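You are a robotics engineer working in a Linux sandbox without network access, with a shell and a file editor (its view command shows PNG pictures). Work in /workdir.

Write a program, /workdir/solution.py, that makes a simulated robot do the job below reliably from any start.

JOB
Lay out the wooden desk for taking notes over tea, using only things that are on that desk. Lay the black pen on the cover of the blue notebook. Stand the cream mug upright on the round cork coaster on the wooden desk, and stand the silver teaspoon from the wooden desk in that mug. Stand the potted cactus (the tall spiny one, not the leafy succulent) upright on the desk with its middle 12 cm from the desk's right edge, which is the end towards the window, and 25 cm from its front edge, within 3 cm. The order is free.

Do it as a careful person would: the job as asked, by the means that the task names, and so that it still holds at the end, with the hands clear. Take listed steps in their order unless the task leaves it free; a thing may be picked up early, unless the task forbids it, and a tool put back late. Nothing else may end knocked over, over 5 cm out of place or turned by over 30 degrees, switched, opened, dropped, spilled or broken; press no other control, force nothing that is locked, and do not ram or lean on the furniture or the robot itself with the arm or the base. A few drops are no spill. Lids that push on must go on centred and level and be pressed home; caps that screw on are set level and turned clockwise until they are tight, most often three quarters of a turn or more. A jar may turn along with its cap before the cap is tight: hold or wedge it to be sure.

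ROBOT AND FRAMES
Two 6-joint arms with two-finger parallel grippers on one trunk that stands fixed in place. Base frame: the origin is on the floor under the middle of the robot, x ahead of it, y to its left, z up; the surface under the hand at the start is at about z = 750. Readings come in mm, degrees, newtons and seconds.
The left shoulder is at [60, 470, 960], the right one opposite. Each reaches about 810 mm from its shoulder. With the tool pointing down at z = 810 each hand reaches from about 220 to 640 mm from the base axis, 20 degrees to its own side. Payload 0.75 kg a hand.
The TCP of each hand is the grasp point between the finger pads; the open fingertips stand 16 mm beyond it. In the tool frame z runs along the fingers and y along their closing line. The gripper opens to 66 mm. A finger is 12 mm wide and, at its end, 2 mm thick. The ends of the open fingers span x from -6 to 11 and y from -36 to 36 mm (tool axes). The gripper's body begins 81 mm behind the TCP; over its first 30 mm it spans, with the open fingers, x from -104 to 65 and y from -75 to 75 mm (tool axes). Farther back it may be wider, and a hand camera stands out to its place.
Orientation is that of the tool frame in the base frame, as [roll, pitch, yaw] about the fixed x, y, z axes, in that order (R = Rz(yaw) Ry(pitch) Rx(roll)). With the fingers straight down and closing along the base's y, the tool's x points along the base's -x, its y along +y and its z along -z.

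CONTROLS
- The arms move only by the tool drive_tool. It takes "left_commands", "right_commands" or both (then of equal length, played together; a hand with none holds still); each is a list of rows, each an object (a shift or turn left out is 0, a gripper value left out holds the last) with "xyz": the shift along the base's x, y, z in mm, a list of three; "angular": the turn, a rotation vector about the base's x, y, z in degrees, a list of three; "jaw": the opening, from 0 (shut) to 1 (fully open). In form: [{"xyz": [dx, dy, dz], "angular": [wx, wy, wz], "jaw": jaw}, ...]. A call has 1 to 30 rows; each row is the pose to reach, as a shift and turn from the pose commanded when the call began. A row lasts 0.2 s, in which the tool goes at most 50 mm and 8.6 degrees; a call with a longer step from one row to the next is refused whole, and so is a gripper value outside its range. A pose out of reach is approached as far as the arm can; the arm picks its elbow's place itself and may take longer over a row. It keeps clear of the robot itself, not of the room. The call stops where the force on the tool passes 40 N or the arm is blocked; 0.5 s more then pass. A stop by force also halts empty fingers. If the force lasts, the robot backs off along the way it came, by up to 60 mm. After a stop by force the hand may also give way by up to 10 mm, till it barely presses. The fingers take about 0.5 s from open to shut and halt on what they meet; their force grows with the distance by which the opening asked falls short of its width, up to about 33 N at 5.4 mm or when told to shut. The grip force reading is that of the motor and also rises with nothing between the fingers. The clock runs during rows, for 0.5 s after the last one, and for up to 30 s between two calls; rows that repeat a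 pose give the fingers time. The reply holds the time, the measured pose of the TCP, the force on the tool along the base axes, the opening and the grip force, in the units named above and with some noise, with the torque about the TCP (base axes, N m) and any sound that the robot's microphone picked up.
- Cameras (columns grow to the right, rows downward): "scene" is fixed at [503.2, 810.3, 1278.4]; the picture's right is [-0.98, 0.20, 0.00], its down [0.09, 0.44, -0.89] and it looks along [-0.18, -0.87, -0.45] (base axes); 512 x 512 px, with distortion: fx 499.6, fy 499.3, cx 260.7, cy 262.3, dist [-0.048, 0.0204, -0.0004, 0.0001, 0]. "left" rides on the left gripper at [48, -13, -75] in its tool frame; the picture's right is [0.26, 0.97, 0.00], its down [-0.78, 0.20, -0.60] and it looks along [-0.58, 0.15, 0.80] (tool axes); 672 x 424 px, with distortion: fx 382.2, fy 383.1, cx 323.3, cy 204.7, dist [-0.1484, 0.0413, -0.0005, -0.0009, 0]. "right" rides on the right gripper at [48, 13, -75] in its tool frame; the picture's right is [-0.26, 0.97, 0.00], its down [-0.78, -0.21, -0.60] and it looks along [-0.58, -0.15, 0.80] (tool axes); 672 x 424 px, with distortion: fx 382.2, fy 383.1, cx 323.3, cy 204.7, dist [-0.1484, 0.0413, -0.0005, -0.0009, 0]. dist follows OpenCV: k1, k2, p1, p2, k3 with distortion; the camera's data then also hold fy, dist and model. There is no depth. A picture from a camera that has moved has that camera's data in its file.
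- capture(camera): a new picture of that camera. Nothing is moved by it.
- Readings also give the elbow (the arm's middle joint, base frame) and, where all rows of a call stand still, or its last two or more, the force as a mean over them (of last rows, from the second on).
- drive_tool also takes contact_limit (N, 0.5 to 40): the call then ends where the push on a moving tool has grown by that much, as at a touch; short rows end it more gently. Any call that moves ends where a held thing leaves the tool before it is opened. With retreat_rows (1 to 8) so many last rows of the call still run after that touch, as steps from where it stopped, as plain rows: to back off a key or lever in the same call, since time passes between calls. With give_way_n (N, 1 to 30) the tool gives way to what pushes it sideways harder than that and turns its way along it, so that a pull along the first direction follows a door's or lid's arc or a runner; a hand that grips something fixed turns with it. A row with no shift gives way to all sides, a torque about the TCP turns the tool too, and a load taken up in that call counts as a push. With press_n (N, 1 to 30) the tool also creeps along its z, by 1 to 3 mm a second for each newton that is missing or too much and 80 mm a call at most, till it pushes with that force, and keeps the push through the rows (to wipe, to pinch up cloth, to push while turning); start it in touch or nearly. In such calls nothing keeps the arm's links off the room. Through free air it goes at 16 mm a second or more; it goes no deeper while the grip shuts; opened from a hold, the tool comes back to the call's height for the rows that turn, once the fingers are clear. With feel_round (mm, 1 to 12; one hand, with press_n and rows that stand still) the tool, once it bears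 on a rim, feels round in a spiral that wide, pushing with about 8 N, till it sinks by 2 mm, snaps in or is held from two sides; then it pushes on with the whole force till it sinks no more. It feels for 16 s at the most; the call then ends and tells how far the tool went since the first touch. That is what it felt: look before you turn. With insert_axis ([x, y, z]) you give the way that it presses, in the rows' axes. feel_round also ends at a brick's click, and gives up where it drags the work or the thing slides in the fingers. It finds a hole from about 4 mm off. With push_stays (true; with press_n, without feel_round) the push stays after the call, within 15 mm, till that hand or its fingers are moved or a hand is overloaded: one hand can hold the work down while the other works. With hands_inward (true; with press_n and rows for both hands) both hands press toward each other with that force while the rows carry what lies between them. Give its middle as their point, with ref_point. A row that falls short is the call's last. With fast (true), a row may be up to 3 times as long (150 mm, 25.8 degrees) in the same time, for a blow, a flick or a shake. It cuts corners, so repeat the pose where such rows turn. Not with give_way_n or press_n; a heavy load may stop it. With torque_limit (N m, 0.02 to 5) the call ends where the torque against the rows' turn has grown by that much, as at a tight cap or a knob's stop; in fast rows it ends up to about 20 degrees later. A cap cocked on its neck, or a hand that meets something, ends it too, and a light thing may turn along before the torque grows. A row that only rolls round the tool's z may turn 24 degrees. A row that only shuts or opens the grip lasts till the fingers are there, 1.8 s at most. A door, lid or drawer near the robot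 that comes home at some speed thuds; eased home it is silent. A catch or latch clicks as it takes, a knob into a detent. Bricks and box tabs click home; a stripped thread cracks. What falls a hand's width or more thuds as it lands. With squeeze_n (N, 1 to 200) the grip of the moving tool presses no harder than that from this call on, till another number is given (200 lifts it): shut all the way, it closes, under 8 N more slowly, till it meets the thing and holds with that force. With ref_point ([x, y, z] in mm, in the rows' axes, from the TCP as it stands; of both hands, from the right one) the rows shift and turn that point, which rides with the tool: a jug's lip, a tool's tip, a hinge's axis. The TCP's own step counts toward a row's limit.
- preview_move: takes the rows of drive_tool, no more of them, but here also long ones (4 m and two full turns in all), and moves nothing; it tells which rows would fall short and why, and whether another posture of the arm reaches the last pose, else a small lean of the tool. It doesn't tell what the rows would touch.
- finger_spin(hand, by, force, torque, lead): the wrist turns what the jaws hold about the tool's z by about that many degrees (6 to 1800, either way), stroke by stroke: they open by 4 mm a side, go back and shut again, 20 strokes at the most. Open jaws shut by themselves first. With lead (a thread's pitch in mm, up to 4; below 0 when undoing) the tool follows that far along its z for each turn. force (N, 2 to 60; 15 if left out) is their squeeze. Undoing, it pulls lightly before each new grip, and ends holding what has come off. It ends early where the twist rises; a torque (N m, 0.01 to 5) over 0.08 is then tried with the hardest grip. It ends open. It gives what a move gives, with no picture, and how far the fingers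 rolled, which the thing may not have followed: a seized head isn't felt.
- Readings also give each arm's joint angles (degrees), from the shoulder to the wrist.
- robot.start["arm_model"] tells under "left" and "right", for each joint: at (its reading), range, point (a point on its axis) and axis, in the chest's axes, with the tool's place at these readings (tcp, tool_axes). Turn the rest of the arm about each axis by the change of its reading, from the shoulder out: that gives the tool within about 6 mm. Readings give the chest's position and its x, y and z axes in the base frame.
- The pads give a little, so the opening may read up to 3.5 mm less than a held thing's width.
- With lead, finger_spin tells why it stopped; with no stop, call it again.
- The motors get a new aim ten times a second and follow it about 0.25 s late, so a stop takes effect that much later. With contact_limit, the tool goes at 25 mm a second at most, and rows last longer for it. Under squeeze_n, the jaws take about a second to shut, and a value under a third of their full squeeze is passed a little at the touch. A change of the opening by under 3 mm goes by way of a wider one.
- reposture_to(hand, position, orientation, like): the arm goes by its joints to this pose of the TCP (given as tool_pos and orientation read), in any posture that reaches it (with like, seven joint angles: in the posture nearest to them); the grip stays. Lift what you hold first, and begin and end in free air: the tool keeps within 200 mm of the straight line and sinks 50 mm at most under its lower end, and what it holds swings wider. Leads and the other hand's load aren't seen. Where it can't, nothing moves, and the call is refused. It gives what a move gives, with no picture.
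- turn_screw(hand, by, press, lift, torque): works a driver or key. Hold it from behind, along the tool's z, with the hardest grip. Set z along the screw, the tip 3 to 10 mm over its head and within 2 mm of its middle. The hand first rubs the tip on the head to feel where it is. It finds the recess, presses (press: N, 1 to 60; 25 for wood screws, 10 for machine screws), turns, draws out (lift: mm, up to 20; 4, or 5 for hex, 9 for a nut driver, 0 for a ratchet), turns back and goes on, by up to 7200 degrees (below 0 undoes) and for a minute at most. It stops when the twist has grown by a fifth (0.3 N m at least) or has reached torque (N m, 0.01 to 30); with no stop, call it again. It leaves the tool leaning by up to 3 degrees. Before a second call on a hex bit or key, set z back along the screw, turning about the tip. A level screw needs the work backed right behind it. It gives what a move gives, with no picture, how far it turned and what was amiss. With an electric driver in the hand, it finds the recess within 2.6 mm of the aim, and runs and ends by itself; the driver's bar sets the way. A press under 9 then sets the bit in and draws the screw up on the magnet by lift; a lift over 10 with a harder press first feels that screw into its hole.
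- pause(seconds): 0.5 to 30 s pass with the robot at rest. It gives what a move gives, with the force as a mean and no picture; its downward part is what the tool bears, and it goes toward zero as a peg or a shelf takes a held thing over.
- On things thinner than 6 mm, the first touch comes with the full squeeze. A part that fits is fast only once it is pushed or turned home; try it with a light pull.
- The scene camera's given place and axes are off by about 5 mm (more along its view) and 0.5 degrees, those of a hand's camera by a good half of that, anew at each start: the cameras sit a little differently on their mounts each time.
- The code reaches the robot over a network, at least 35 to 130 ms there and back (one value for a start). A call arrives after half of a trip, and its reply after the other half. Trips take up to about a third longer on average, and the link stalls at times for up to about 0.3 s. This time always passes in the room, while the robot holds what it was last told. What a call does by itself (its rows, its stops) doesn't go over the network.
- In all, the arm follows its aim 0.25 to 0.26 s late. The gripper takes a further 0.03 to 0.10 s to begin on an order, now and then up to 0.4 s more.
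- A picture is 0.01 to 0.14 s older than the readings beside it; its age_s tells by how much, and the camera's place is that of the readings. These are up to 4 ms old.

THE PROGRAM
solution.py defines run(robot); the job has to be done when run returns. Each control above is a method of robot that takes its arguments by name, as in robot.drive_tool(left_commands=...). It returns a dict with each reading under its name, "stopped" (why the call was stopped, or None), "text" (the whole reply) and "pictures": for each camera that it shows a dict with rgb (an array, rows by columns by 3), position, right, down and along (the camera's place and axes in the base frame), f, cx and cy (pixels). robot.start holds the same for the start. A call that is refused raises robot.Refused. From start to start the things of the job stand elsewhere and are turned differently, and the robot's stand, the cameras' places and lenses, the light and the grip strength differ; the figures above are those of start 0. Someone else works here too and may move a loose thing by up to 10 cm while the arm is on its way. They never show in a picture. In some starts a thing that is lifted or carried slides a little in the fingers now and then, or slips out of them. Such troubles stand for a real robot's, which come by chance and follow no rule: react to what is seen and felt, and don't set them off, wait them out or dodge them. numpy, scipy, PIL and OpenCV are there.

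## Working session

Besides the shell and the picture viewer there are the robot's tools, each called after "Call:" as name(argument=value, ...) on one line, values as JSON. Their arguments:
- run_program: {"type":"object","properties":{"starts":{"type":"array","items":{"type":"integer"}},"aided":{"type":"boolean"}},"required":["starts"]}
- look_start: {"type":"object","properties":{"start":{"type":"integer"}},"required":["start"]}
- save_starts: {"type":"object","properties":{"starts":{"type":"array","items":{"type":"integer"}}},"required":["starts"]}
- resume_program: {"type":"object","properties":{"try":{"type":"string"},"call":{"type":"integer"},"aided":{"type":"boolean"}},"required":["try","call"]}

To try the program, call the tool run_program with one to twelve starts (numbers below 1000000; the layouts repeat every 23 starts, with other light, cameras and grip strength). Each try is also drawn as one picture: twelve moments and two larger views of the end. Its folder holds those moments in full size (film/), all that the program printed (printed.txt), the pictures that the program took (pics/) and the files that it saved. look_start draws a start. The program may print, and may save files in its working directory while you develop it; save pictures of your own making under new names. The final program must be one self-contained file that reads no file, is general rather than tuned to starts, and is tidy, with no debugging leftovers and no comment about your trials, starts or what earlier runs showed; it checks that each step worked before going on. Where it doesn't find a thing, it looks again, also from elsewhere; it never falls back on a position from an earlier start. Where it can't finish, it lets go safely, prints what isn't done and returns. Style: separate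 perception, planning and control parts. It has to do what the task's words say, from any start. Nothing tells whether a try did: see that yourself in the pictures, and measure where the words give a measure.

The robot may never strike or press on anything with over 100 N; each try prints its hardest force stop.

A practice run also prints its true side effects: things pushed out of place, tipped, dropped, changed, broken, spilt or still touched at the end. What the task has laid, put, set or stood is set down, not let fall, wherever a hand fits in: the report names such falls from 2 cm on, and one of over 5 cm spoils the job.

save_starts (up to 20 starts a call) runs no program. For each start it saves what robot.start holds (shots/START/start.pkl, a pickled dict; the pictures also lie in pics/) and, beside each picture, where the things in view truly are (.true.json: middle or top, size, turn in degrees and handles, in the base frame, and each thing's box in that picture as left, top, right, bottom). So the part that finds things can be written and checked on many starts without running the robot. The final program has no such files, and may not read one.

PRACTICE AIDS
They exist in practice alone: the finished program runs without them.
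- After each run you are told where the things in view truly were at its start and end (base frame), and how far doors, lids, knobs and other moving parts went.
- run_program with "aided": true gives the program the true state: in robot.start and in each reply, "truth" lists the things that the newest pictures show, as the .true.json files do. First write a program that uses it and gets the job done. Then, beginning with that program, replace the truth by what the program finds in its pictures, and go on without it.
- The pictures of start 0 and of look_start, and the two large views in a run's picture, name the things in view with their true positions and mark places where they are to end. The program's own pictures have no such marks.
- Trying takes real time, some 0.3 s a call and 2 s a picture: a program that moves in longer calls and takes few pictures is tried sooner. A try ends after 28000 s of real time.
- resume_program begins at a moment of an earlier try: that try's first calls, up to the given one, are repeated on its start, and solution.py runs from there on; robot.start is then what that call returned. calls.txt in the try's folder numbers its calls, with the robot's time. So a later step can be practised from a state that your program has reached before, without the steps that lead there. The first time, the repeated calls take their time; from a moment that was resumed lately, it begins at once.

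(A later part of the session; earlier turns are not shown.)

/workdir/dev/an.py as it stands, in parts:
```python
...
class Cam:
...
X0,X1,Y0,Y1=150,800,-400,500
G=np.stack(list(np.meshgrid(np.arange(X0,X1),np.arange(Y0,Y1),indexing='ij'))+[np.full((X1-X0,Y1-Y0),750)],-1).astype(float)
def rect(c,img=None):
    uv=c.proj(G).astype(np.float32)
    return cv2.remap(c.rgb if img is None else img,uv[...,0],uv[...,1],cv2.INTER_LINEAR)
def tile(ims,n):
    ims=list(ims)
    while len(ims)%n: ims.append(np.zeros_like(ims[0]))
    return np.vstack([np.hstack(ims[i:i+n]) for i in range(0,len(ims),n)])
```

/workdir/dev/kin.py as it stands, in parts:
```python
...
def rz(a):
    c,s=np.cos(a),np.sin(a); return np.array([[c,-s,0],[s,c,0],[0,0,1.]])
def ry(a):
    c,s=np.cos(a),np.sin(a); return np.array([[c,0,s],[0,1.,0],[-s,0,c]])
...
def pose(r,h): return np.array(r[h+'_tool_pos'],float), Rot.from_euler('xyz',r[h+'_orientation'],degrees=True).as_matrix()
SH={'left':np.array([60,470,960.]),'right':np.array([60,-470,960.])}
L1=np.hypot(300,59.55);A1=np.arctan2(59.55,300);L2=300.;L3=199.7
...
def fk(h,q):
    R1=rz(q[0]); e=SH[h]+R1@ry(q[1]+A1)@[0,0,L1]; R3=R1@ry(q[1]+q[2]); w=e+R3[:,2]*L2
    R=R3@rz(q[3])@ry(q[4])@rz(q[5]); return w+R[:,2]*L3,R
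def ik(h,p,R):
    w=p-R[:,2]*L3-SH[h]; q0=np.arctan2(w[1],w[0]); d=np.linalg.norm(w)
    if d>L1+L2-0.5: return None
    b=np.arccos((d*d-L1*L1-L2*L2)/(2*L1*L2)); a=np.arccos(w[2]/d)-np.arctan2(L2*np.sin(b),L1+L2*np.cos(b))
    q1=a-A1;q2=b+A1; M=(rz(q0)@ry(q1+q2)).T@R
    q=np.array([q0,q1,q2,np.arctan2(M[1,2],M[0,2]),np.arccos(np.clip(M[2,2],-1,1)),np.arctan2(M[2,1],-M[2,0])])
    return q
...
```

View /workdir/view/a.png

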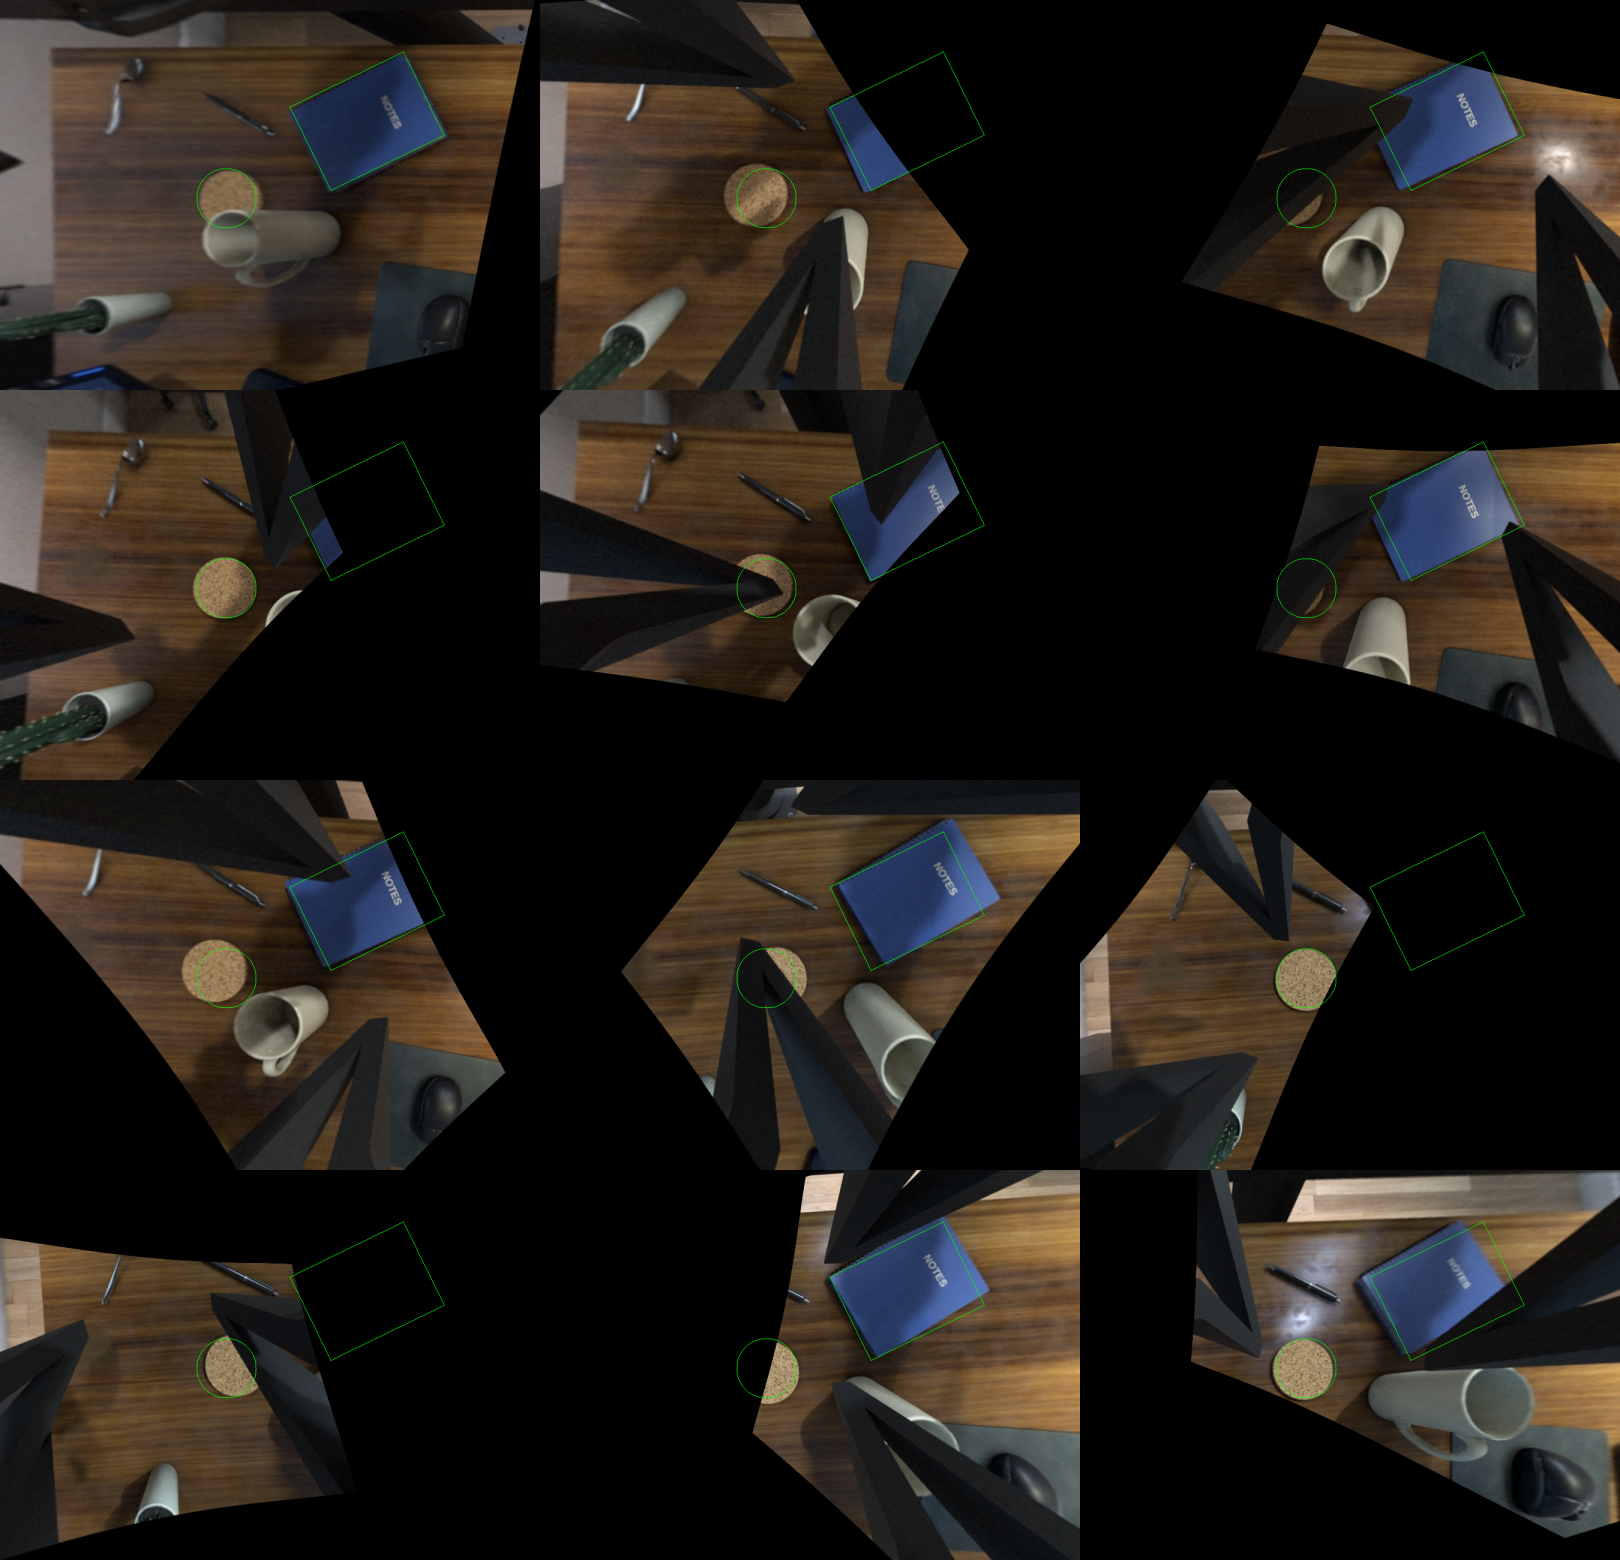

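View /workdir/view/b.png

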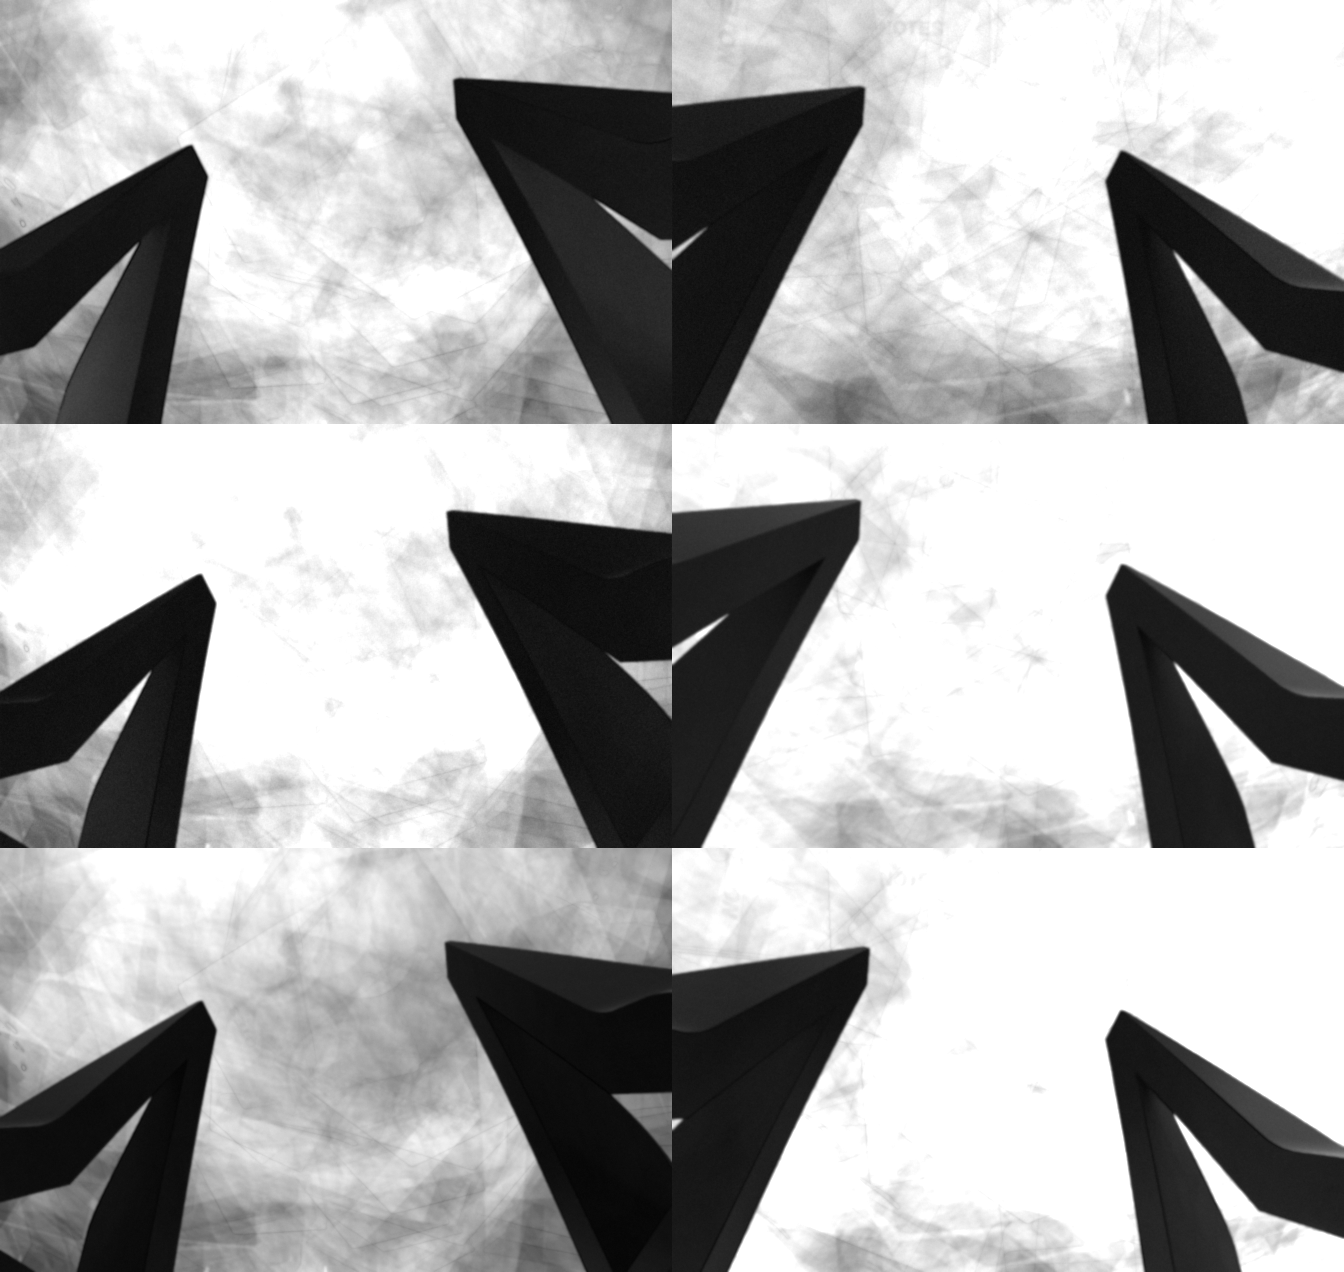

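```bash
cd /workdir; cat >> dev/an.py <<'EOF'
FING={'right':[[(-5,250),(197,149),(213,180),(168,430),(-5,430)],[(680,103),(449,87),(451,124),(612,430),(680,430)]]}
FING['left']=[[(-5,97),(192,87),(190,124),(36,430),(-5,430)],[(680,285),(450,151),(434,181),(478,430),(680,430)]]
def fmask(h,m=18):
    M=np.full((424,672),255,np.uint8)
    for p in FING[h]: cv2.fillPoly(M,[np.array(p,np.int32)],0)
    return cv2.erode(M,cv2.getStructuringElement(2,(2*m+1,2*m+1)))
def texture(c,h):
    im=rect(c).astype(np.float32); M=rect(c,fmask(h) if h!='scene' else np.full((512,512),255,np.uint8))>250
    M&=((G-c.p)@c.R[:,2])>20
    g=np.log(im.sum(-1)+12); m=M.astype(np.float32)
    B=lambda a,s: cv2.GaussianBlur(a*m,(0,0),s)/(cv2.GaussianBlur(m,(0,0),s)+1e-4)
    t=B(g,0.9)-B(g,3.5); t=t/np.sqrt(B(t*t,6)+1e-5)
    return (t*m).astype(np.float32),M
EOF
cat > /tmp/a.py <<'EOF'
import sys; sys.path.insert(0,'/workdir/dev')
from an import *
log,mv=pickle.load(open('runs/005_start0/log.pkl','rb'))
T=[texture(Cam(log[i][2]['pictures'][log[i][0]]),log[i][0]) for i in (9,13,29,0)]
def match(A,B,hs=24,sr=45):
    out=[]
    ok=cv2.erode((A[1]&B[1]).astype(np.uint8),np.ones((2*hs+1,2*hs+1),np.uint8))
    for x in range(hs+sr,A[0].shape[0]-hs-sr,24):
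        for y in range(hs+sr,A[0].shape[1]-hs-sr,24):
            if not ok[x,y]: continue
            r=cv2.matchTemplate(B[0][x-hs-sr:x+hs+sr+1,y-hs-sr:y+hs+sr+1],A[0][x-hs:x+hs+1,y-hs:y+hs+1],cv2.TM_CCORR_NORMED)
            _,v,_,l=cv2.minMaxLoc(r); out.append((x,y,l[1]-sr,l[0]-sr,v))
    return np.array(out)
ims=[]
for a,b in ((0,1),(1,2),(2,0),(3,0)):
    t=time.time(); m=match(T[a],T[b]); print(len(m),time.time()-t)
    im=cv2.cvtColor(np.clip(T[a][0]*50+128,0,255).astype(np.uint8),cv2.COLOR_GRAY2BGR)
    for x,y,dx,dy,v in m:
        if v>0.35: cv2.line(im,(int(y),int(x)),(int(y+dy),int(x+dx)),(0,255,0) if v>.55 else (0,0,255),1); cv2.circle(im,(int(y),int(x)),2,(255,0,0),-1)
    ims.append(im)
cv2.imwrite('view/a.png',tile(ims,2))
EOF
python3 /tmp/a.py
```

```text
75 0.018175363540649414
7 0.002287149429321289
53 0.012281656265258789
211 0.046683311462402344
```

View /workdir/view/a.png

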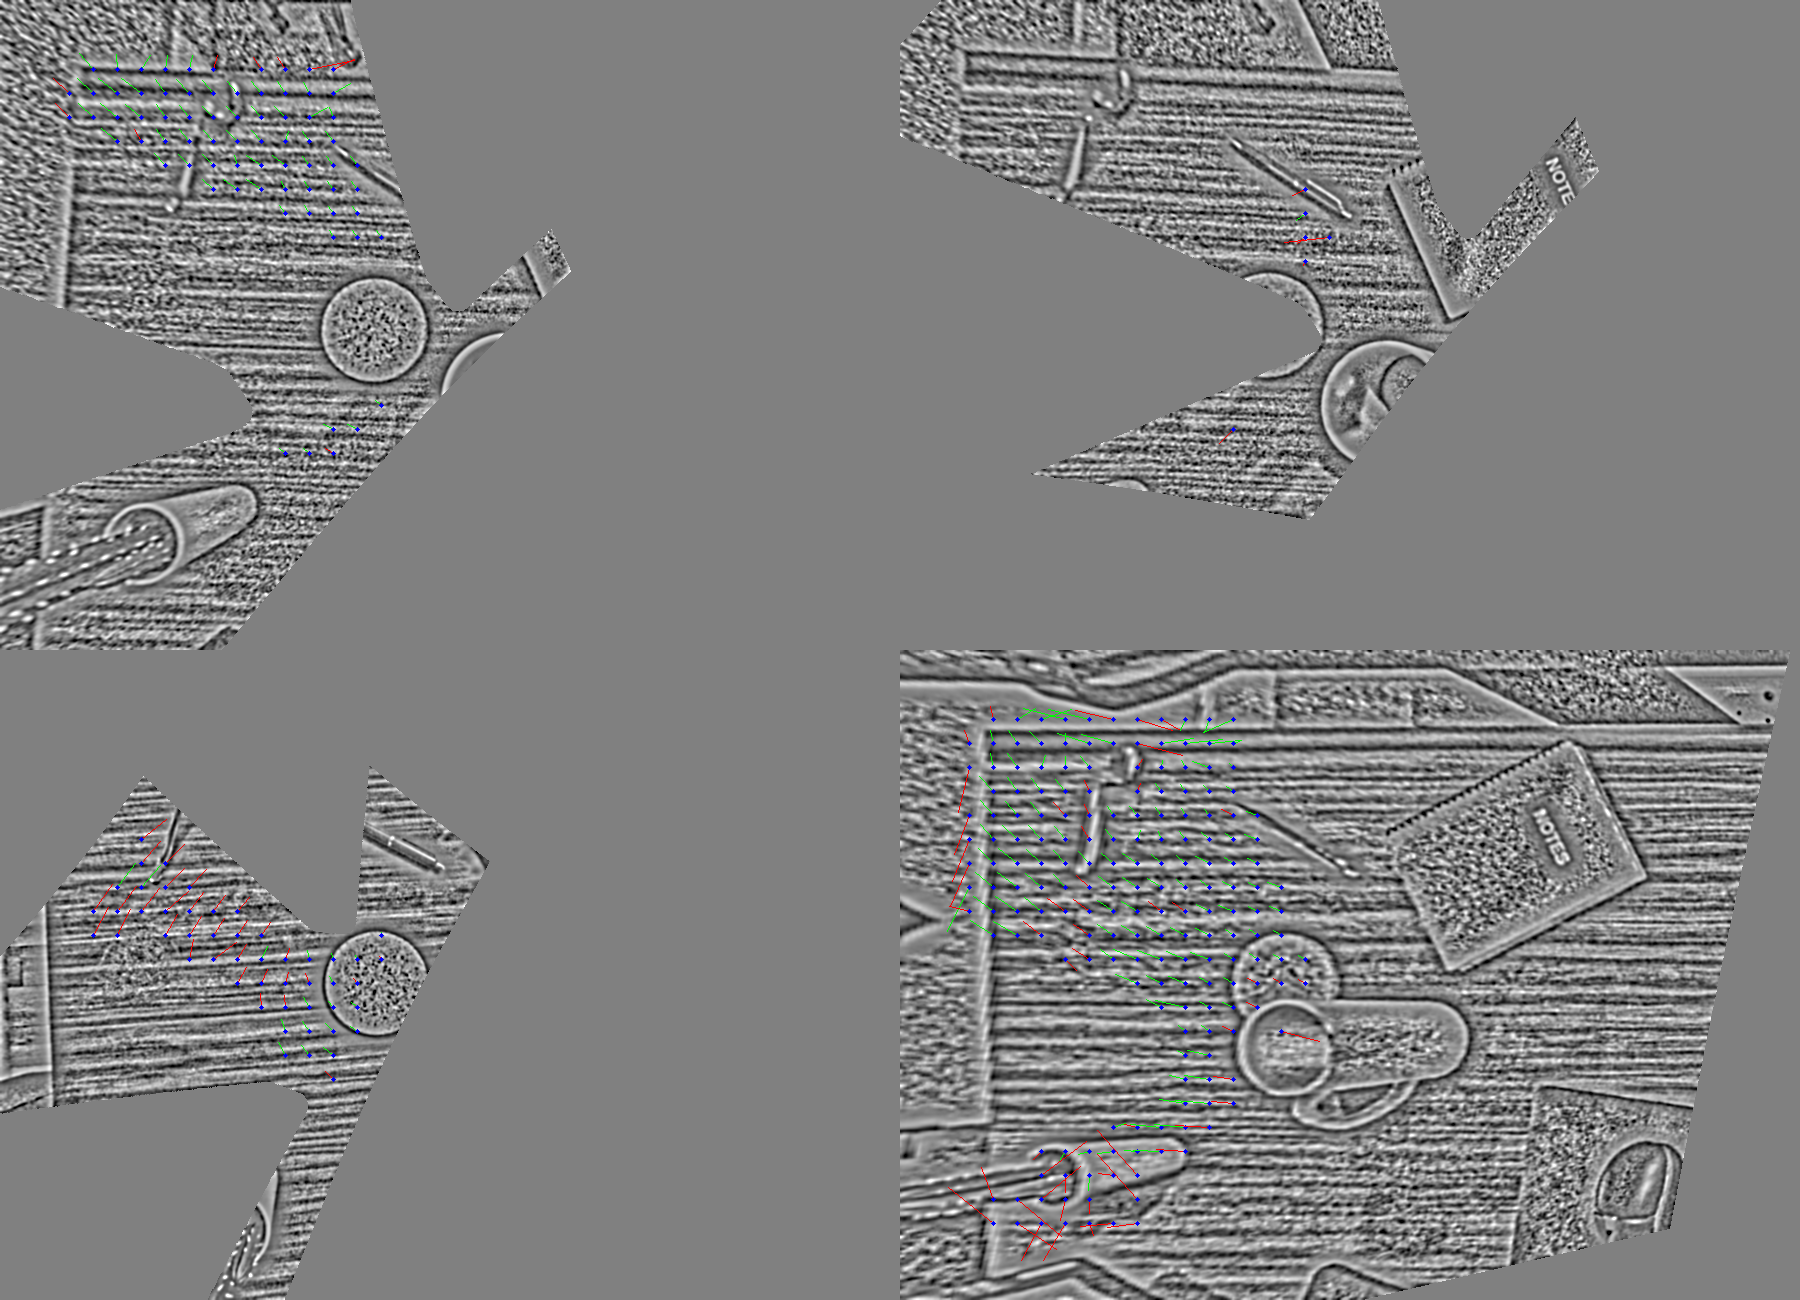

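```bash
cd /workdir; cat > dev/ba0.py <<'EOF'
import sys; sys.path.insert(0,'/workdir/dev')
from an import *
st=int(sys.argv[1])
log,mv=pickle.load(open(f'runs/005_start{st}/log.pkl','rb'))
cams=[Cam(r['pictures'][c]) for c,s,r in log]; H=[l[0] for l in log]
nom=[(c.p.copy(),c.R.copy()) for c in cams]
def cyl(x,y,r,h): 
    a=np.linspace(0,6.28,20); return np.array([[x+r*np.cos(t),y+r*np.sin(t),750+z] for t in a for z in (0,h)])
def box(x,y,a,l,w,h): return np.array([rz(rad(a))@[i*l/2,j*w/2,z]+[x,y,750] for i in(-1,1) for j in(-1,1) for z in(0,h)])
OB=[cyl(656,-153,35,125),cyl(480,-23,55,6),cyl(545,121,60,95),box(352,212,26,170,220,13),box(334,-8,-121,150,20,10),box(305,-199,152,150,35,14),box(701,351,-99,230,270,5)]
def tex(c,h):
    t,M=texture(c,h); M=M.astype(np.uint8)
    for o in OB:
        P=c.p+(o-c.p)*((750-c.p[2])/(o[:,2]-c.p[2]))[:,None]
        cv2.fillConvexPoly(M,cv2.convexHull((P[:,1::-1]-[Y0,X0]).astype(np.int32)),0)
    M[:75]=0; M[:,:75]=0
    return t*M,M>0
def match(A,B,hs,sr,step,thr):
    out=[]
    ok=cv2.blur((A[1]&B[1]).astype(np.float32),(2*hs+1,2*hs+1))>.85
    for x in range(hs+sr,A[0].shape[0]-hs-sr,step):
        for y in range(hs+sr,A[0].shape[1]-hs-sr,step):
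            if not ok[x,y]: continue
            a=A[0][x-hs:x+hs+1,y-hs:y+hs+1]
            r=cv2.matchTemplate(B[0][x-hs-sr:x+hs+sr+1,y-hs-sr:y+hs+sr+1],a,cv2.TM_CCORR)/(a*a).sum()
            _,v,_,(j,i)=cv2.minMaxLoc(r)
            if v<thr or min(i,j)<1 or max(i,j)>2*sr-1: continue
            di=.5*(r[i+1,j]-r[i-1,j])/(2*v-r[i+1,j]-r[i-1,j]+1e-9); dj=.5*(r[i,j+1]-r[i,j-1])/(2*v-r[i,j+1]-r[i,j-1]+1e-9)
            out.append((x+X0,y+Y0,x+X0+i+di-sr,y+Y0+j+dj-sr))
    return np.array(out)
N=len(cams)
for sr,step,thr in ((45,36,.4),(15,30,.4),(6,24,.45),(5,24,.45)):
    T=[tex(c,h) for c,h in zip(cams,H)]; M=[]
    for a in range(N):
        for b in range(a):
            m=match(T[a],T[b],22,sr,step,thr)
            if len(m)<4: continue
            z=np.full((len(m),1),750.)
            M.append((a,b,(np.c_[m[:,:2],z]-cams[a].p)@cams[a].R,(np.c_[m[:,2:],z]-cams[b].p)@cams[b].R))
    def hit(c,r):
        d=r@c.R.T; s=(750-c.p[2])/d[:,2]; v=d*s[:,None]
        A=np.zeros((len(r),2,3)); A[:,0,0]=A[:,1,1]=1; A[:,:,2]=-d[:,:2]/d[:,2:]
        return (c.p+v)[:,:2],np.concatenate([A,np.cross(v[:,None,:],A)],2)
    for sc in ([20,10,10,5,5,3,3,2,2,1,1] if sr>20 else [3,2,1,1,.5,.5,.5]):
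        HH=np.zeros((6*N,6*N));g=np.zeros(6*N);E=[]
        for a,b,ra,rb in M:
            pa,Ja=hit(cams[a],ra);pb,Jb=hit(cams[b],rb); W=np.array([1,.35]); e=(pa-pb)*W; E.append(pa-pb)
            w=1/(1+(e**2).sum(1)/sc**2)**2/sc**2; J=np.concatenate([Ja,-Jb],2)*W[:,None]
            ix=np.r_[6*a:6*a+6,6*b:6*b+6]; HH[np.ix_(ix,ix)]+=np.einsum('n,nia,nib->ab',w,J,J); g[ix]+=np.einsum('n,nia,ni->a',w,J,e)
        for i,c in enumerate(cams):
            w=1/np.array([8,8,8,.06,.06,.06])**2; e=np.r_[c.p-nom[i][0],Rot.from_matrix(c.R@nom[i][1].T).as_rotvec()]
            HH[6*i:6*i+6,6*i:6*i+6]+=np.diag(w); g[6*i:6*i+6]+=w*e
        v=np.zeros(6*N); v[2::6]=1; HH+=np.outer(v,v)*10; g+=v*10*sum(c.p[2]-n[0][2] for c,n in zip(cams,nom))
        d=-np.linalg.solve(HH,g).reshape(N,6)
        for c,x in zip(cams,d): c.p=c.p+x[:3]; c.R=Rot.from_rotvec(x[3:]).as_matrix()@c.R
    E=np.vstack(E); print(len(E),np.median(abs(E),0))
C=np.linalg.inv(HH)
pickle.dump([(c.p,c.R,HH[6*i:6*i+6,6*i:6*i+6]) for i,c in enumerate(cams)],open(f'dev/true{st}.pkl','wb'))
import an
out=[]
for z in (750,756,763):
    an.G[...,2]=z; S=0;Wt=0
    for c,h in list(zip(cams,H))[1:]:
        m=(rect(c,fmask(h))>250)[...,None]; S=S+rect(c)*m.astype(np.float32); Wt=Wt+m.astype(np.float32)
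    out.append((S/(Wt+1e-6)))
np.save(f'dev/mos{st}.npy',np.array(out))
im=np.clip(out[1][:,:,::-1]*1.8,0,255).astype(np.uint8); im=cv2.resize(im,None,fx=2,fy=2)
cv2.circle(im,(2*(-23-Y0),2*(480-X0)),100,(0,255,0),1)
P=(rz(rad(26))[:2,:2]@(np.array([[1,1],[1,-1],[-1,-1],[-1,1]])*[77.5,105]).T).T+[352-X0,212-Y0]
cv2.polylines(im,[(2*P[:,::-1]).astype(np.int32),np.array([[140,140],[140,2000],[3000,140]])],True,(0,255,0),1)
cv2.imwrite('view/a.png',im)
EOF
for s in 46 23 0; do time python3 dev/ba0.py $s; done
```

```text
15797 [0.11670479 0.93486862]
25027 [0.04672844 0.39601878]
38162 [0.04238553 0.37601375]
38018 [0.04086727 0.37599449]
14619 [0.13336907 1.34230427]
23951 [0.05818536 0.65558829]
35328 [0.05464987 0.57483553]
35071 [0.05447977 0.56597278]
14938 [0.15206661 1.75111586]
24126 [0.07133651 0.87204789]
35671 [0.07002596 0.76724943]
35043 [0.06890427 0.748551  ]
real	1m4.181s
user	1m3.108s
sys	0m2.054s

real	1m2.257s
user	1m1.006s
sys	0m1.929s

real	1m3.861s
user	1m3.170s
sys	0m1.731s
```

View /workdir/view/a.png

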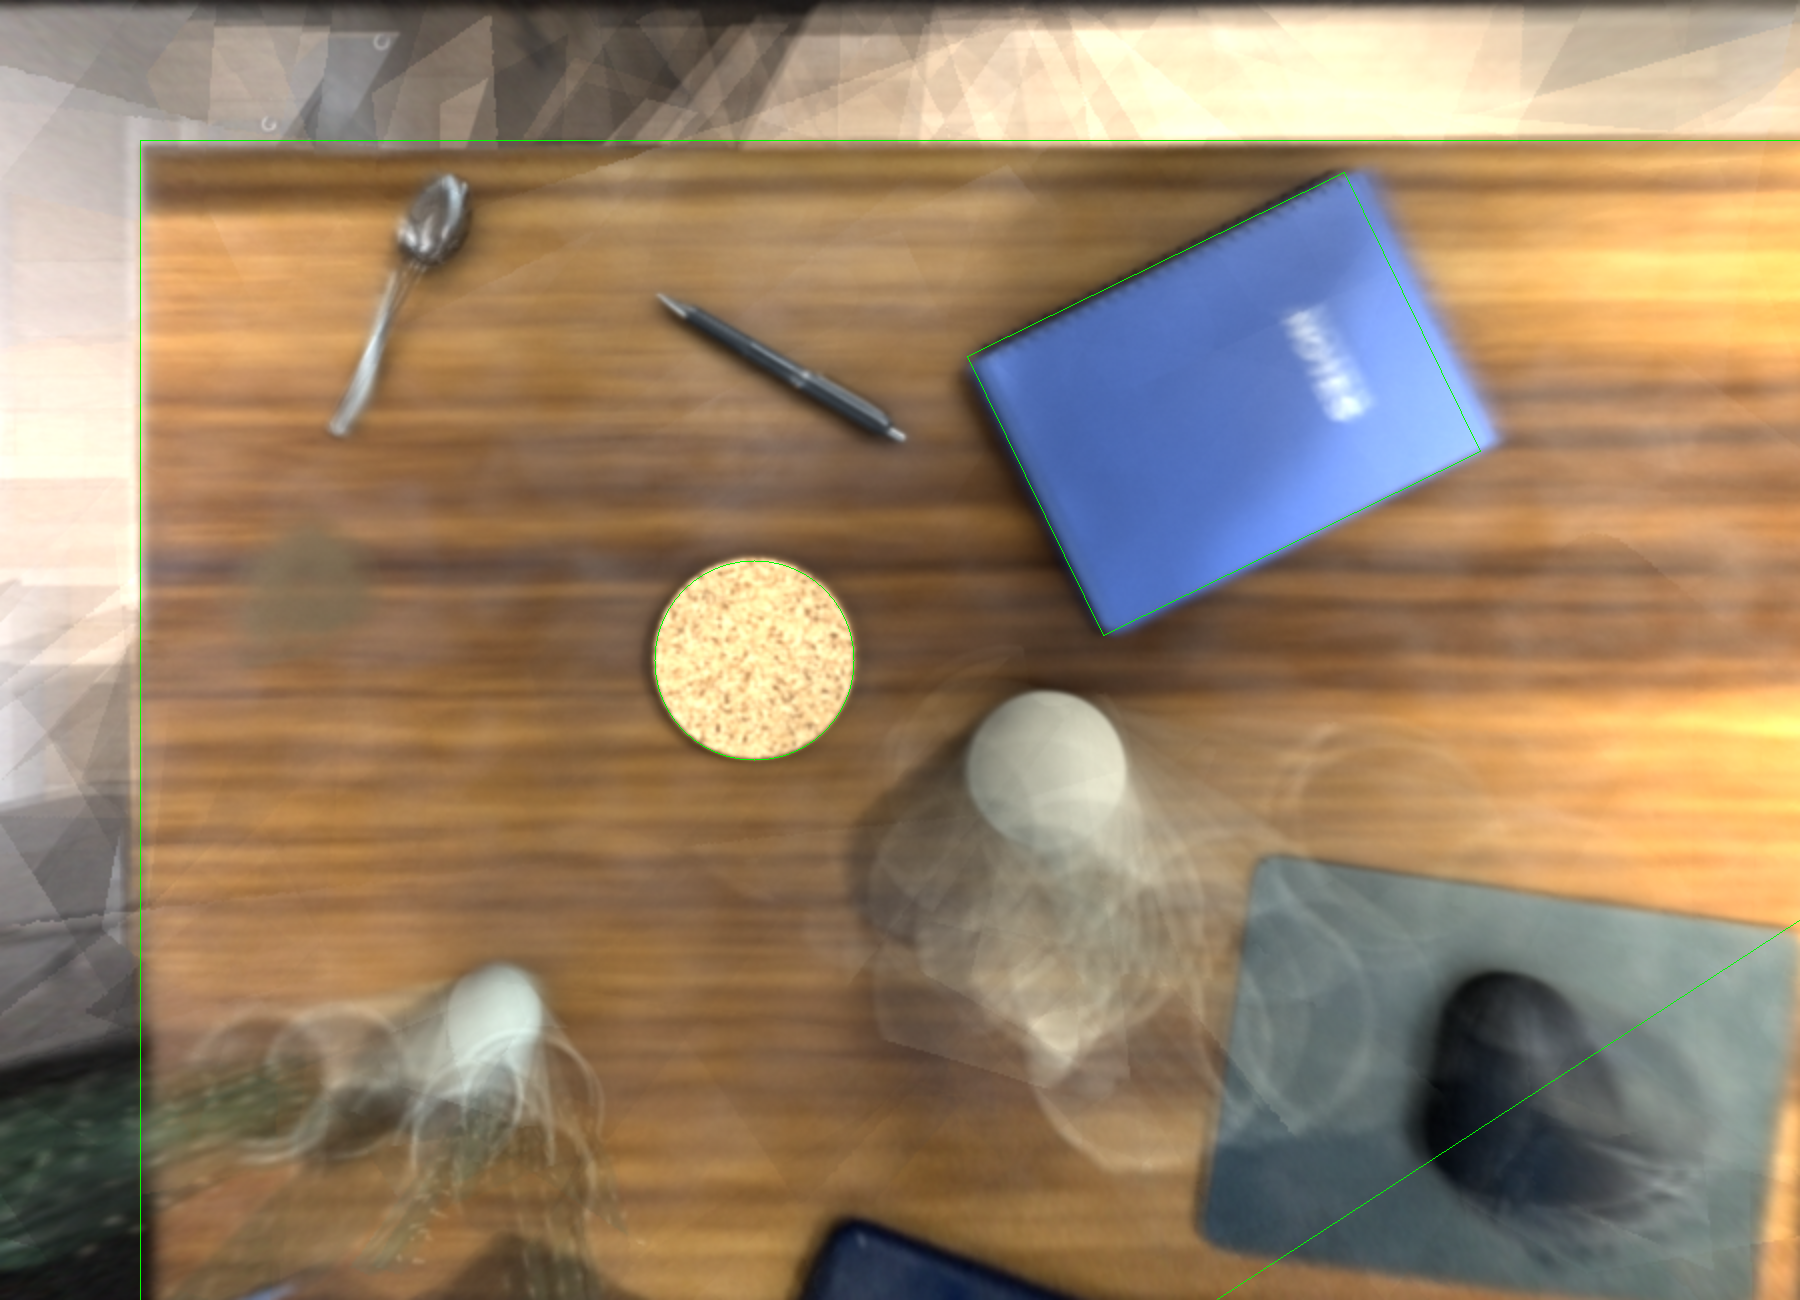

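```bash
cd /workdir; cat > /tmp/a.py <<'EOF'
import sys; sys.path.insert(0,'/workdir/dev')
from an import *
np.set_printoptions(suppress=True,linewidth=200,precision=1,floatmode='fixed',sign=' ')
for st in (46,):
    log,mv=pickle.load(open(f'runs/005_start{st}/log.pkl','rb')); T=pickle.load(open(f'dev/true{st}.pkl','rb'))
    for (h,s,r),(cp,cR,HH) in list(zip(log,T))[1:]:
        c=Cam(r['pictures'][h]); p,R=pose(s,h)
        mR=R.T@c.R; mp=R.T@(c.p-p)
        Rt=cR@mR.T; pt=cp-Rt@mp
        q=ik(h,p,R); qt=ik(h,pt,Rt)
        print(h[0],np.degrees(q).round().astype(int),'dp',pt-p,'dRtool',Rot.from_matrix(R.T@Rt).as_rotvec(degrees=True),'dq',np.degrees(qt-q) if qt is not None else None)
    print(mp,mR.round(4).tolist())
EOF
python3 /tmp/a.py
```

```text
l [-50  16  81   0  82  21] dp [ 1.2  4.1 -2.5] dRtool [ 0.1  1.2 -2.8] dq [ 0.3  0.4 -0.1  0.3  0.8 -2.5]
l [-57  29  54  -2 109 -25] dp [ 1.2  5.3 -0.6] dRtool [-0.7  1.0 -2.9] dq [ 0.4  0.0  0.3  0.3  0.9 -2.4]
l [-55  57  17  -2 120 -29] dp [-0.7  6.8 -1.9] dRtool [-0.8  1.0 -3.0] dq [ 0.3 -3.0  6.5  0.3 -2.2 -2.5]
l [-45  19  85  -2  90 -20] dp [-0.9  4.2 -1.4] dRtool [-0.7  1.1 -2.7] dq [ 0.2  0.2  0.1  0.3  0.9 -2.5]
l [-36  19  71  -2 111  -8] dp [-1.6  4.2 -0.6] dRtool [-0.4  1.3 -2.9] dq [ 0.2  0.1  0.3  0.3  0.9 -2.6]
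l [-45  43  50  -2 109  -9] dp [-0.6  4.5 -0.1] dRtool [-0.4  1.2 -2.9] dq [ 0.2  0.2  0.1  0.3  1.1 -2.5]
l [-53  25  63   0 103  27] dp [ 1.6  4.8 -1.0] dRtool [ 0.4  1.1 -2.9] dq [ 0.4  0.3 -0.1  0.2  1.0 -2.4]
l [-60  24  79   3  71 -86] dp [ 1.5  3.1 -2.3] dRtool [-1.3 -0.2 -2.7] dq [ 0.2  0.6 -0.6  0.2  1.3 -2.5]
l [-38  36  62  -8  63 108] dp [ 1.0  1.9 -3.9] dRtool [ 1.2 -0.0 -2.6] dq [ 0.1  0.9 -1.1  0.3  1.4 -2.7]
l [-44   7  93   0  84  27] dp [ 0.2  3.8 -2.5] dRtool [ 0.3  1.2 -2.7] dq [ 0.3  0.4  0.0  0.3  0.8 -2.5]
l [-51  42  50  -5 114 -47] dp [-0.4  4.5  0.5] dRtool [-1.0  0.7 -2.9] dq [ 0.2  0.0  0.2  0.3  1.0 -2.6]
l [-52  16  95   5  61 -91] dp [ 0.5  3.0 -3.3] dRtool [-1.3 -0.3 -2.6] dq [ 0.2  0.6 -0.4  0.3  1.1 -2.6]
l [-39  38  55   0  87 106] dp [ 0.1  3.0 -2.8] dRtool [ 1.3 -0.1 -2.8] dq [ 0.2  0.7 -0.8  0.2  1.3 -2.6]
l [ -68   45   39    2   90 -124] dp [ 2.5  3.2 -2.1] dRtool [-0.9 -0.9 -2.9] dq [ 0.3  0.9 -1.3  0.2  1.6 -2.6]
l [-42  54  32  -5 117 -49] dp [-2.1  4.7 -0.1] dRtool [-1.1  0.6 -2.9] dq [ 0.1 -0.4  1.2  0.3  0.5 -2.6]
l [-37   7  95   0  97  20] dp [-1.1  4.3 -0.9] dRtool [ 0.2  1.3 -2.8] dq [ 0.3  0.3  0.1  0.3  0.9 -2.4]
l [-48  27  75  -4  99 -32] dp [-0.8  4.4 -0.3] dRtool [-0.9  0.9 -2.8] dq [ 0.2  0.1  0.2  0.3  1.0 -2.5]
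l [ -41    8   95   10   45 -155] dp [ 1.0  2.0 -4.6] dRtool [-0.2 -1.3 -2.5] dq [ 0.1  0.7 -0.5  0.4  1.1 -2.8]
l [-36  29  75  -9  52 145] dp [ 0.4  0.9 -4.3] dRtool [ 1.0 -0.9 -2.5] dq [ 0.1  0.9 -1.0  0.3  1.4 -2.7]
l [ -5   4 102 -15  54 163] dp [-2.5 -1.1 -4.6] dRtool [ 0.9 -1.1 -2.5] dq [-0.4  0.5 -0.1  0.7  0.8 -3.1]
l [-30  33  53   3 111  49] dp [-1.6  3.9 -1.3] dRtool [ 0.7  1.0 -3.0] dq [ 0.2  0.2  0.2  0.3  0.8 -2.7]
l [-22  16  94 -16  48 137] dp [-1.1 -0.1 -4.6] dRtool [ 1.1 -0.7 -2.5] dq [-0.1  0.7 -0.5  0.4  1.0 -2.8]
r [ 62  51  32   0 101  -7] dp [-0.5 -2.1  4.0] dRtool [-0.9  0.1  3.6] dq [-0.4 -0.5  0.3  0.9  0.4  3.4]
r [  48    1  105    0   75   13] dp [ 0.4 -1.7  1.7] dRtool [-0.8  0.6  3.9] dq [-0.7 -0.0 -0.3  0.9  0.7  3.0]
r [ 63  40  42   1 112  -6] dp [ 0.3 -2.4  3.5] dRtool [-0.8  0.1  3.3] dq [-0.4 -0.4  0.0  0.8  0.5  3.2]
r [ 52  26  77   0  79  11] dp [ 0.0 -1.6  2.4] dRtool [-0.8  0.5  3.9] dq [-0.5 -0.1 -0.2  0.9  0.7  3.2]
r [  48   32   63    2  101   21] dp [ 0.5 -1.0  2.5] dRtool [-0.6  0.7  3.5] dq [-0.4  0.2 -0.7  0.8  0.9  3.2]
r [  51   52   31    1  113   11] dp [ 0.1 -1.5  3.0] dRtool [-0.7  0.5  3.3] dq [-0.4  0.2 -1.0  0.8  1.1  3.3]
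r [ 45  31  71  -4  55 148] dp [-0.1 -1.3  1.8] dRtool [ 1.3  0.7  4.4] dq [-0.7 -0.2 -0.0  2.1  0.3  2.5]
r [ 36  23  76   2  78 -71] dp [ 0.4 -0.5  1.4] dRtool [-0.2 -0.8  3.9] dq [-0.4 -0.1 -0.1  0.8  0.1  3.3]
r [ 25   1 109   2  66 -78] dp [ 1.6 -0.3  0.8] dRtool [-0.1 -0.7  4.0] dq [-0.6  0.2 -0.3  0.8  0.1  3.2]
r [ 38   6  99  -1  83 -56] dp [ 0.9 -0.6  1.1] dRtool [-0.4 -0.6  3.8] dq [-0.5  0.0 -0.2  0.7  0.2  3.2]
r [  50   39   53    3  105   41] dp [ 0.1 -1.1  3.1] dRtool [-0.4  1.0  3.4] dq [-0.4  0.2 -0.8  0.9  1.1  3.3]
r [ 36  23  86   0  80 -33] dp [ 0.9 -0.2  1.4] dRtool [-0.7 -0.2  3.8] dq [-0.4  0.1 -0.5  0.6  0.5  3.3]
r [  38   24   81    9   57 -118] dp [ 0.4 -0.6  2.5] dRtool [ 0.6 -0.9  4.2] dq [-0.5 -0.2  0.0  1.4  0.1  3.0]
r [  52   53   32    7   69 -144] dp [-1.1 -1.5  3.9] dRtool [ 1.2 -0.6  4.2] dq [-0.5 -1.3  1.9  1.7 -0.9  3.1]
r [ 56  53  30   0  94 -37] dp [-0.5 -1.4  3.3] dRtool [-0.7 -0.5  3.7] dq [-0.3 -0.7  0.7  0.9 -0.0  3.4]
r [ 45  31  68  -4  57 151] dp [-0.4 -1.4  1.9] dRtool [ 1.4  0.7  4.4] dq [-0.7 -0.3  0.1  2.1  0.2  2.6]
r [ 35  23  75   0  84 -96] dp [ 0.7 -0.5  1.4] dRtool [ 0.2 -0.9  3.8] dq [-0.5 -0.1 -0.1  0.9  0.0  3.2]
r [ 37  33  61   0  89 -76] dp [ 0.4 -0.4  1.5] dRtool [-0.1 -0.8  3.7] dq [-0.4 -0.1 -0.1  0.8  0.1  3.3]
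r [  36   24   87   18   44 -142] dp [ 0.5 -0.6  2.6] dRtool [ 0.8 -0.6  4.4] dq [-0.5 -0.2  0.1  1.7  0.2  2.8]
r [ 60  40  56  -1  82 130] dp [-0.7 -1.8  3.8] dRtool [ 1.2  1.2  3.9] dq [-0.7 -0.5  0.2  1.7  0.4  3.0]
r [ 37  26  70  -1  97 -32] dp [ 0.9 -0.8  1.6] dRtool [-0.7 -0.2  3.6] dq [-0.4  0.1 -0.5  0.6  0.5  3.3]
r [  43   47   37    2  118   14] dp [ 0.8 -0.9  2.5] dRtool [-0.5  0.5  3.3] dq [-0.3  0.6 -1.6  0.6  1.3  3.3]
[ 47.9  12.9 -74.7] [[-0.2554, -0.7755, -0.5774], [0.9668, -0.2053, -0.1519], [-0.0008, -0.597, 0.8022]]
```

```bash
cd /workdir; cat > dev/fitmodel.py <<'EOF'
import sys; sys.path.insert(0,'/workdir/dev')
from an import *
from scipy.optimize import least_squares
np.set_printoptions(suppress=True,linewidth=200,precision=2,floatmode='fixed',sign=' ')
def grav(h,q):
    R1=rz(q[0]); s=SH[h]; e=s+R1@ry(q[1]+A1)@[0,0,L1]; R3=R1@ry(q[1]+q[2]); w=e+R3[:,2]*L2
    R4=R3@rz(q[3]); R=R4@ry(q[4])@rz(q[5])
    ms=[(0.8,s+(e-s)*.68),(0.74,e+(w-e)*.65),(0.85,w+R@[-12,0,85])]
    ax=[(s,R1[:,1],0),(e,R1[:,1],1),(w,R3[:,2],2),(w,R4[:,1],2),(w,R[:,2],2)]
    return np.array([0]+[sum(np.cross(c-o,[0,0,-9.81e-3*m])@a for m,c in ms[k:]) for o,a,k in ax])
for st in (0,23,46):
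    log,mv=pickle.load(open(f'runs/005_start{st}/log.pkl','rb')); T=pickle.load(open(f'dev/true{st}.pkl','rb'))
    D=[]
    for (h,s,r),(cp,cR,HH) in list(zip(log,T))[1:]:
        c=Cam(r['pictures'][h]); p,R=pose(s,h); q=ik(h,p,R)
        if np.sqrt(np.diag(np.linalg.inv(HH)))[:3].max()>2: continue
        D.append((h,q,R.T@(c.p-p),R.T@c.R,cp,cR,grav(h,q)))
    for flex in (0,1):
        def res(x,raw=False):
            o=[]
            for h,q,mp,mR,cp,cR,g in D:
                a=x[:18] if h=='left' else x[18:36]
                p,R=fk(h,q+rad(a[:6]+flex*a[12:18]*g)); P=p+R@(mp+a[6:9]); RR=R@Rot.from_rotvec(rad(a[9:12])).as_matrix()@mR
                Gz=rz(rad(x[38])); c0=np.array([400,0,750]); cp2=Gz@(cp-c0)*(1+x[39]/100)+c0+[x[36],x[37],0]
                o.append(np.r_[P-cp2,Rot.from_matrix(RR@(Gz@cR).T).as_rotvec(degrees=True)*5])
            if raw: return np.array(o)
            pr=np.r_[[1,1,1,2,2,4,2,2,2,.3,.3,.3,1,1,1,3,3,3]*2,3,3,.3,1]
            return np.r_[np.ravel(o)/.3,x/pr]
        f=least_squares(res,np.zeros(40),loss='soft_l1'); e=res(f.x,True)
        print(st,len(D),'flex',flex,'rms',e.std(0)/[1,1,1,5,5,5],'gauge',f.x[36:])
        for a in (f.x[:18],f.x[18:36]): print('    off',a[:6],'mount',a[6:12],'flex',a[13:18] if flex else '')
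    c=Cam(log[0][2]['pictures']['scene']); print('  scene',T[0][0]-c.p,Rot.from_matrix(T[0][1]@c.R.T).as_rotvec(degrees=True))
EOF
python3 dev/fitmodel.py
```

```text
0 44 flex 0 rms [ 0.36  0.25  0.57  0.08  0.04  0.06] gauge [-1.97  2.65 -0.25 -0.87]
    off [ 0.07 -0.29  0.21  0.35  1.28 -2.24] mount [-2.33  1.86  3.26 -0.20 -0.18 -0.03] flex 
    off [-0.16 -0.40  0.32  1.07  0.16  4.01] mount [-5.53 -1.21  4.31  0.13  0.26  0.04] flex 
0 44 flex 1 rms [ 0.35  0.24  0.53  0.07  0.04  0.06] gauge [-1.84  2.88 -0.22 -0.91]
    off [ 0.09 -0.31 -0.11  0.34  1.27 -2.25] mount [-2.44  1.85  3.42 -0.20 -0.20 -0.03] flex [ 0.00  0.09  0.30 -0.11 -0.01]
    off [-0.15 -0.02  0.13  1.09  0.17  4.00] mount [-5.66 -1.22  4.32  0.14  0.24  0.04] flex [-0.04  0.03  0.43 -0.05 -0.56]
  scene [-10.04   4.87   5.35] [-0.34 -0.27  0.19]
23 44 flex 0 rms [ 0.36  0.34  0.50  0.08  0.04  0.06] gauge [-1.58  1.44 -0.52 -0.12]
    off [ 0.09 -0.18  0.10  0.40  1.34 -1.87] mount [-4.74  3.11  3.38 -0.19 -0.27 -0.03] flex 
    off [-0.14 -0.48  0.39  1.12  0.10  4.39] mount [-1.09 -0.71  0.09  0.06 -0.16  0.03] flex 
23 44 flex 1 rms [ 0.35  0.33  0.47  0.07  0.03  0.06] gauge [-1.42  1.70 -0.48 -0.17]
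    off [ 0.12 -0.21 -0.41  0.39  1.34 -1.88] mount [-4.88  3.09  3.57 -0.19 -0.29 -0.03] flex [ 0.00  0.14  0.40 -0.15  0.13]
    off [-0.14 -0.16  0.18  1.14  0.14  4.35] mount [-1.24 -0.70  0.16  0.08 -0.18  0.03] flex [-0.03  0.02  0.52  0.04 -0.36]
  scene [-8.22  6.17  6.89] [ 0.24 -0.28  0.66]
46 44 flex 0 rms [ 0.41  0.40  0.55  0.09  0.04  0.06] gauge [-2.77  1.64 -0.30  0.11]
    off [ 0.14 -0.15  0.05  0.30  1.38 -2.32] mount [ 0.53  0.83  3.37 -0.04 -0.03 -0.04] flex 
    off [-0.13 -0.43  0.33  1.15  0.19  3.88] mount [-0.17  0.26 -0.67  0.31  0.20  0.01] flex 
46 44 flex 1 rms [ 0.40  0.40  0.50  0.08  0.04  0.06] gauge [-2.63  1.97 -0.26  0.06]
    off [ 0.17 -0.21  0.07  0.28  1.40 -2.33] mount [ 0.35  0.81  3.65 -0.04 -0.06 -0.03] flex [ 0.00  0.00  0.56 -0.06 -0.51]
    off [-0.12 -0.07  0.32  1.18  0.23  3.84] mount [-0.31  0.25 -0.62  0.33  0.18  0.00] flex [-0.03 -0.03  0.58  0.10 -0.90]
  scene [-8.57  1.99  1.67] [ 0.03 -0.34  0.46]
```

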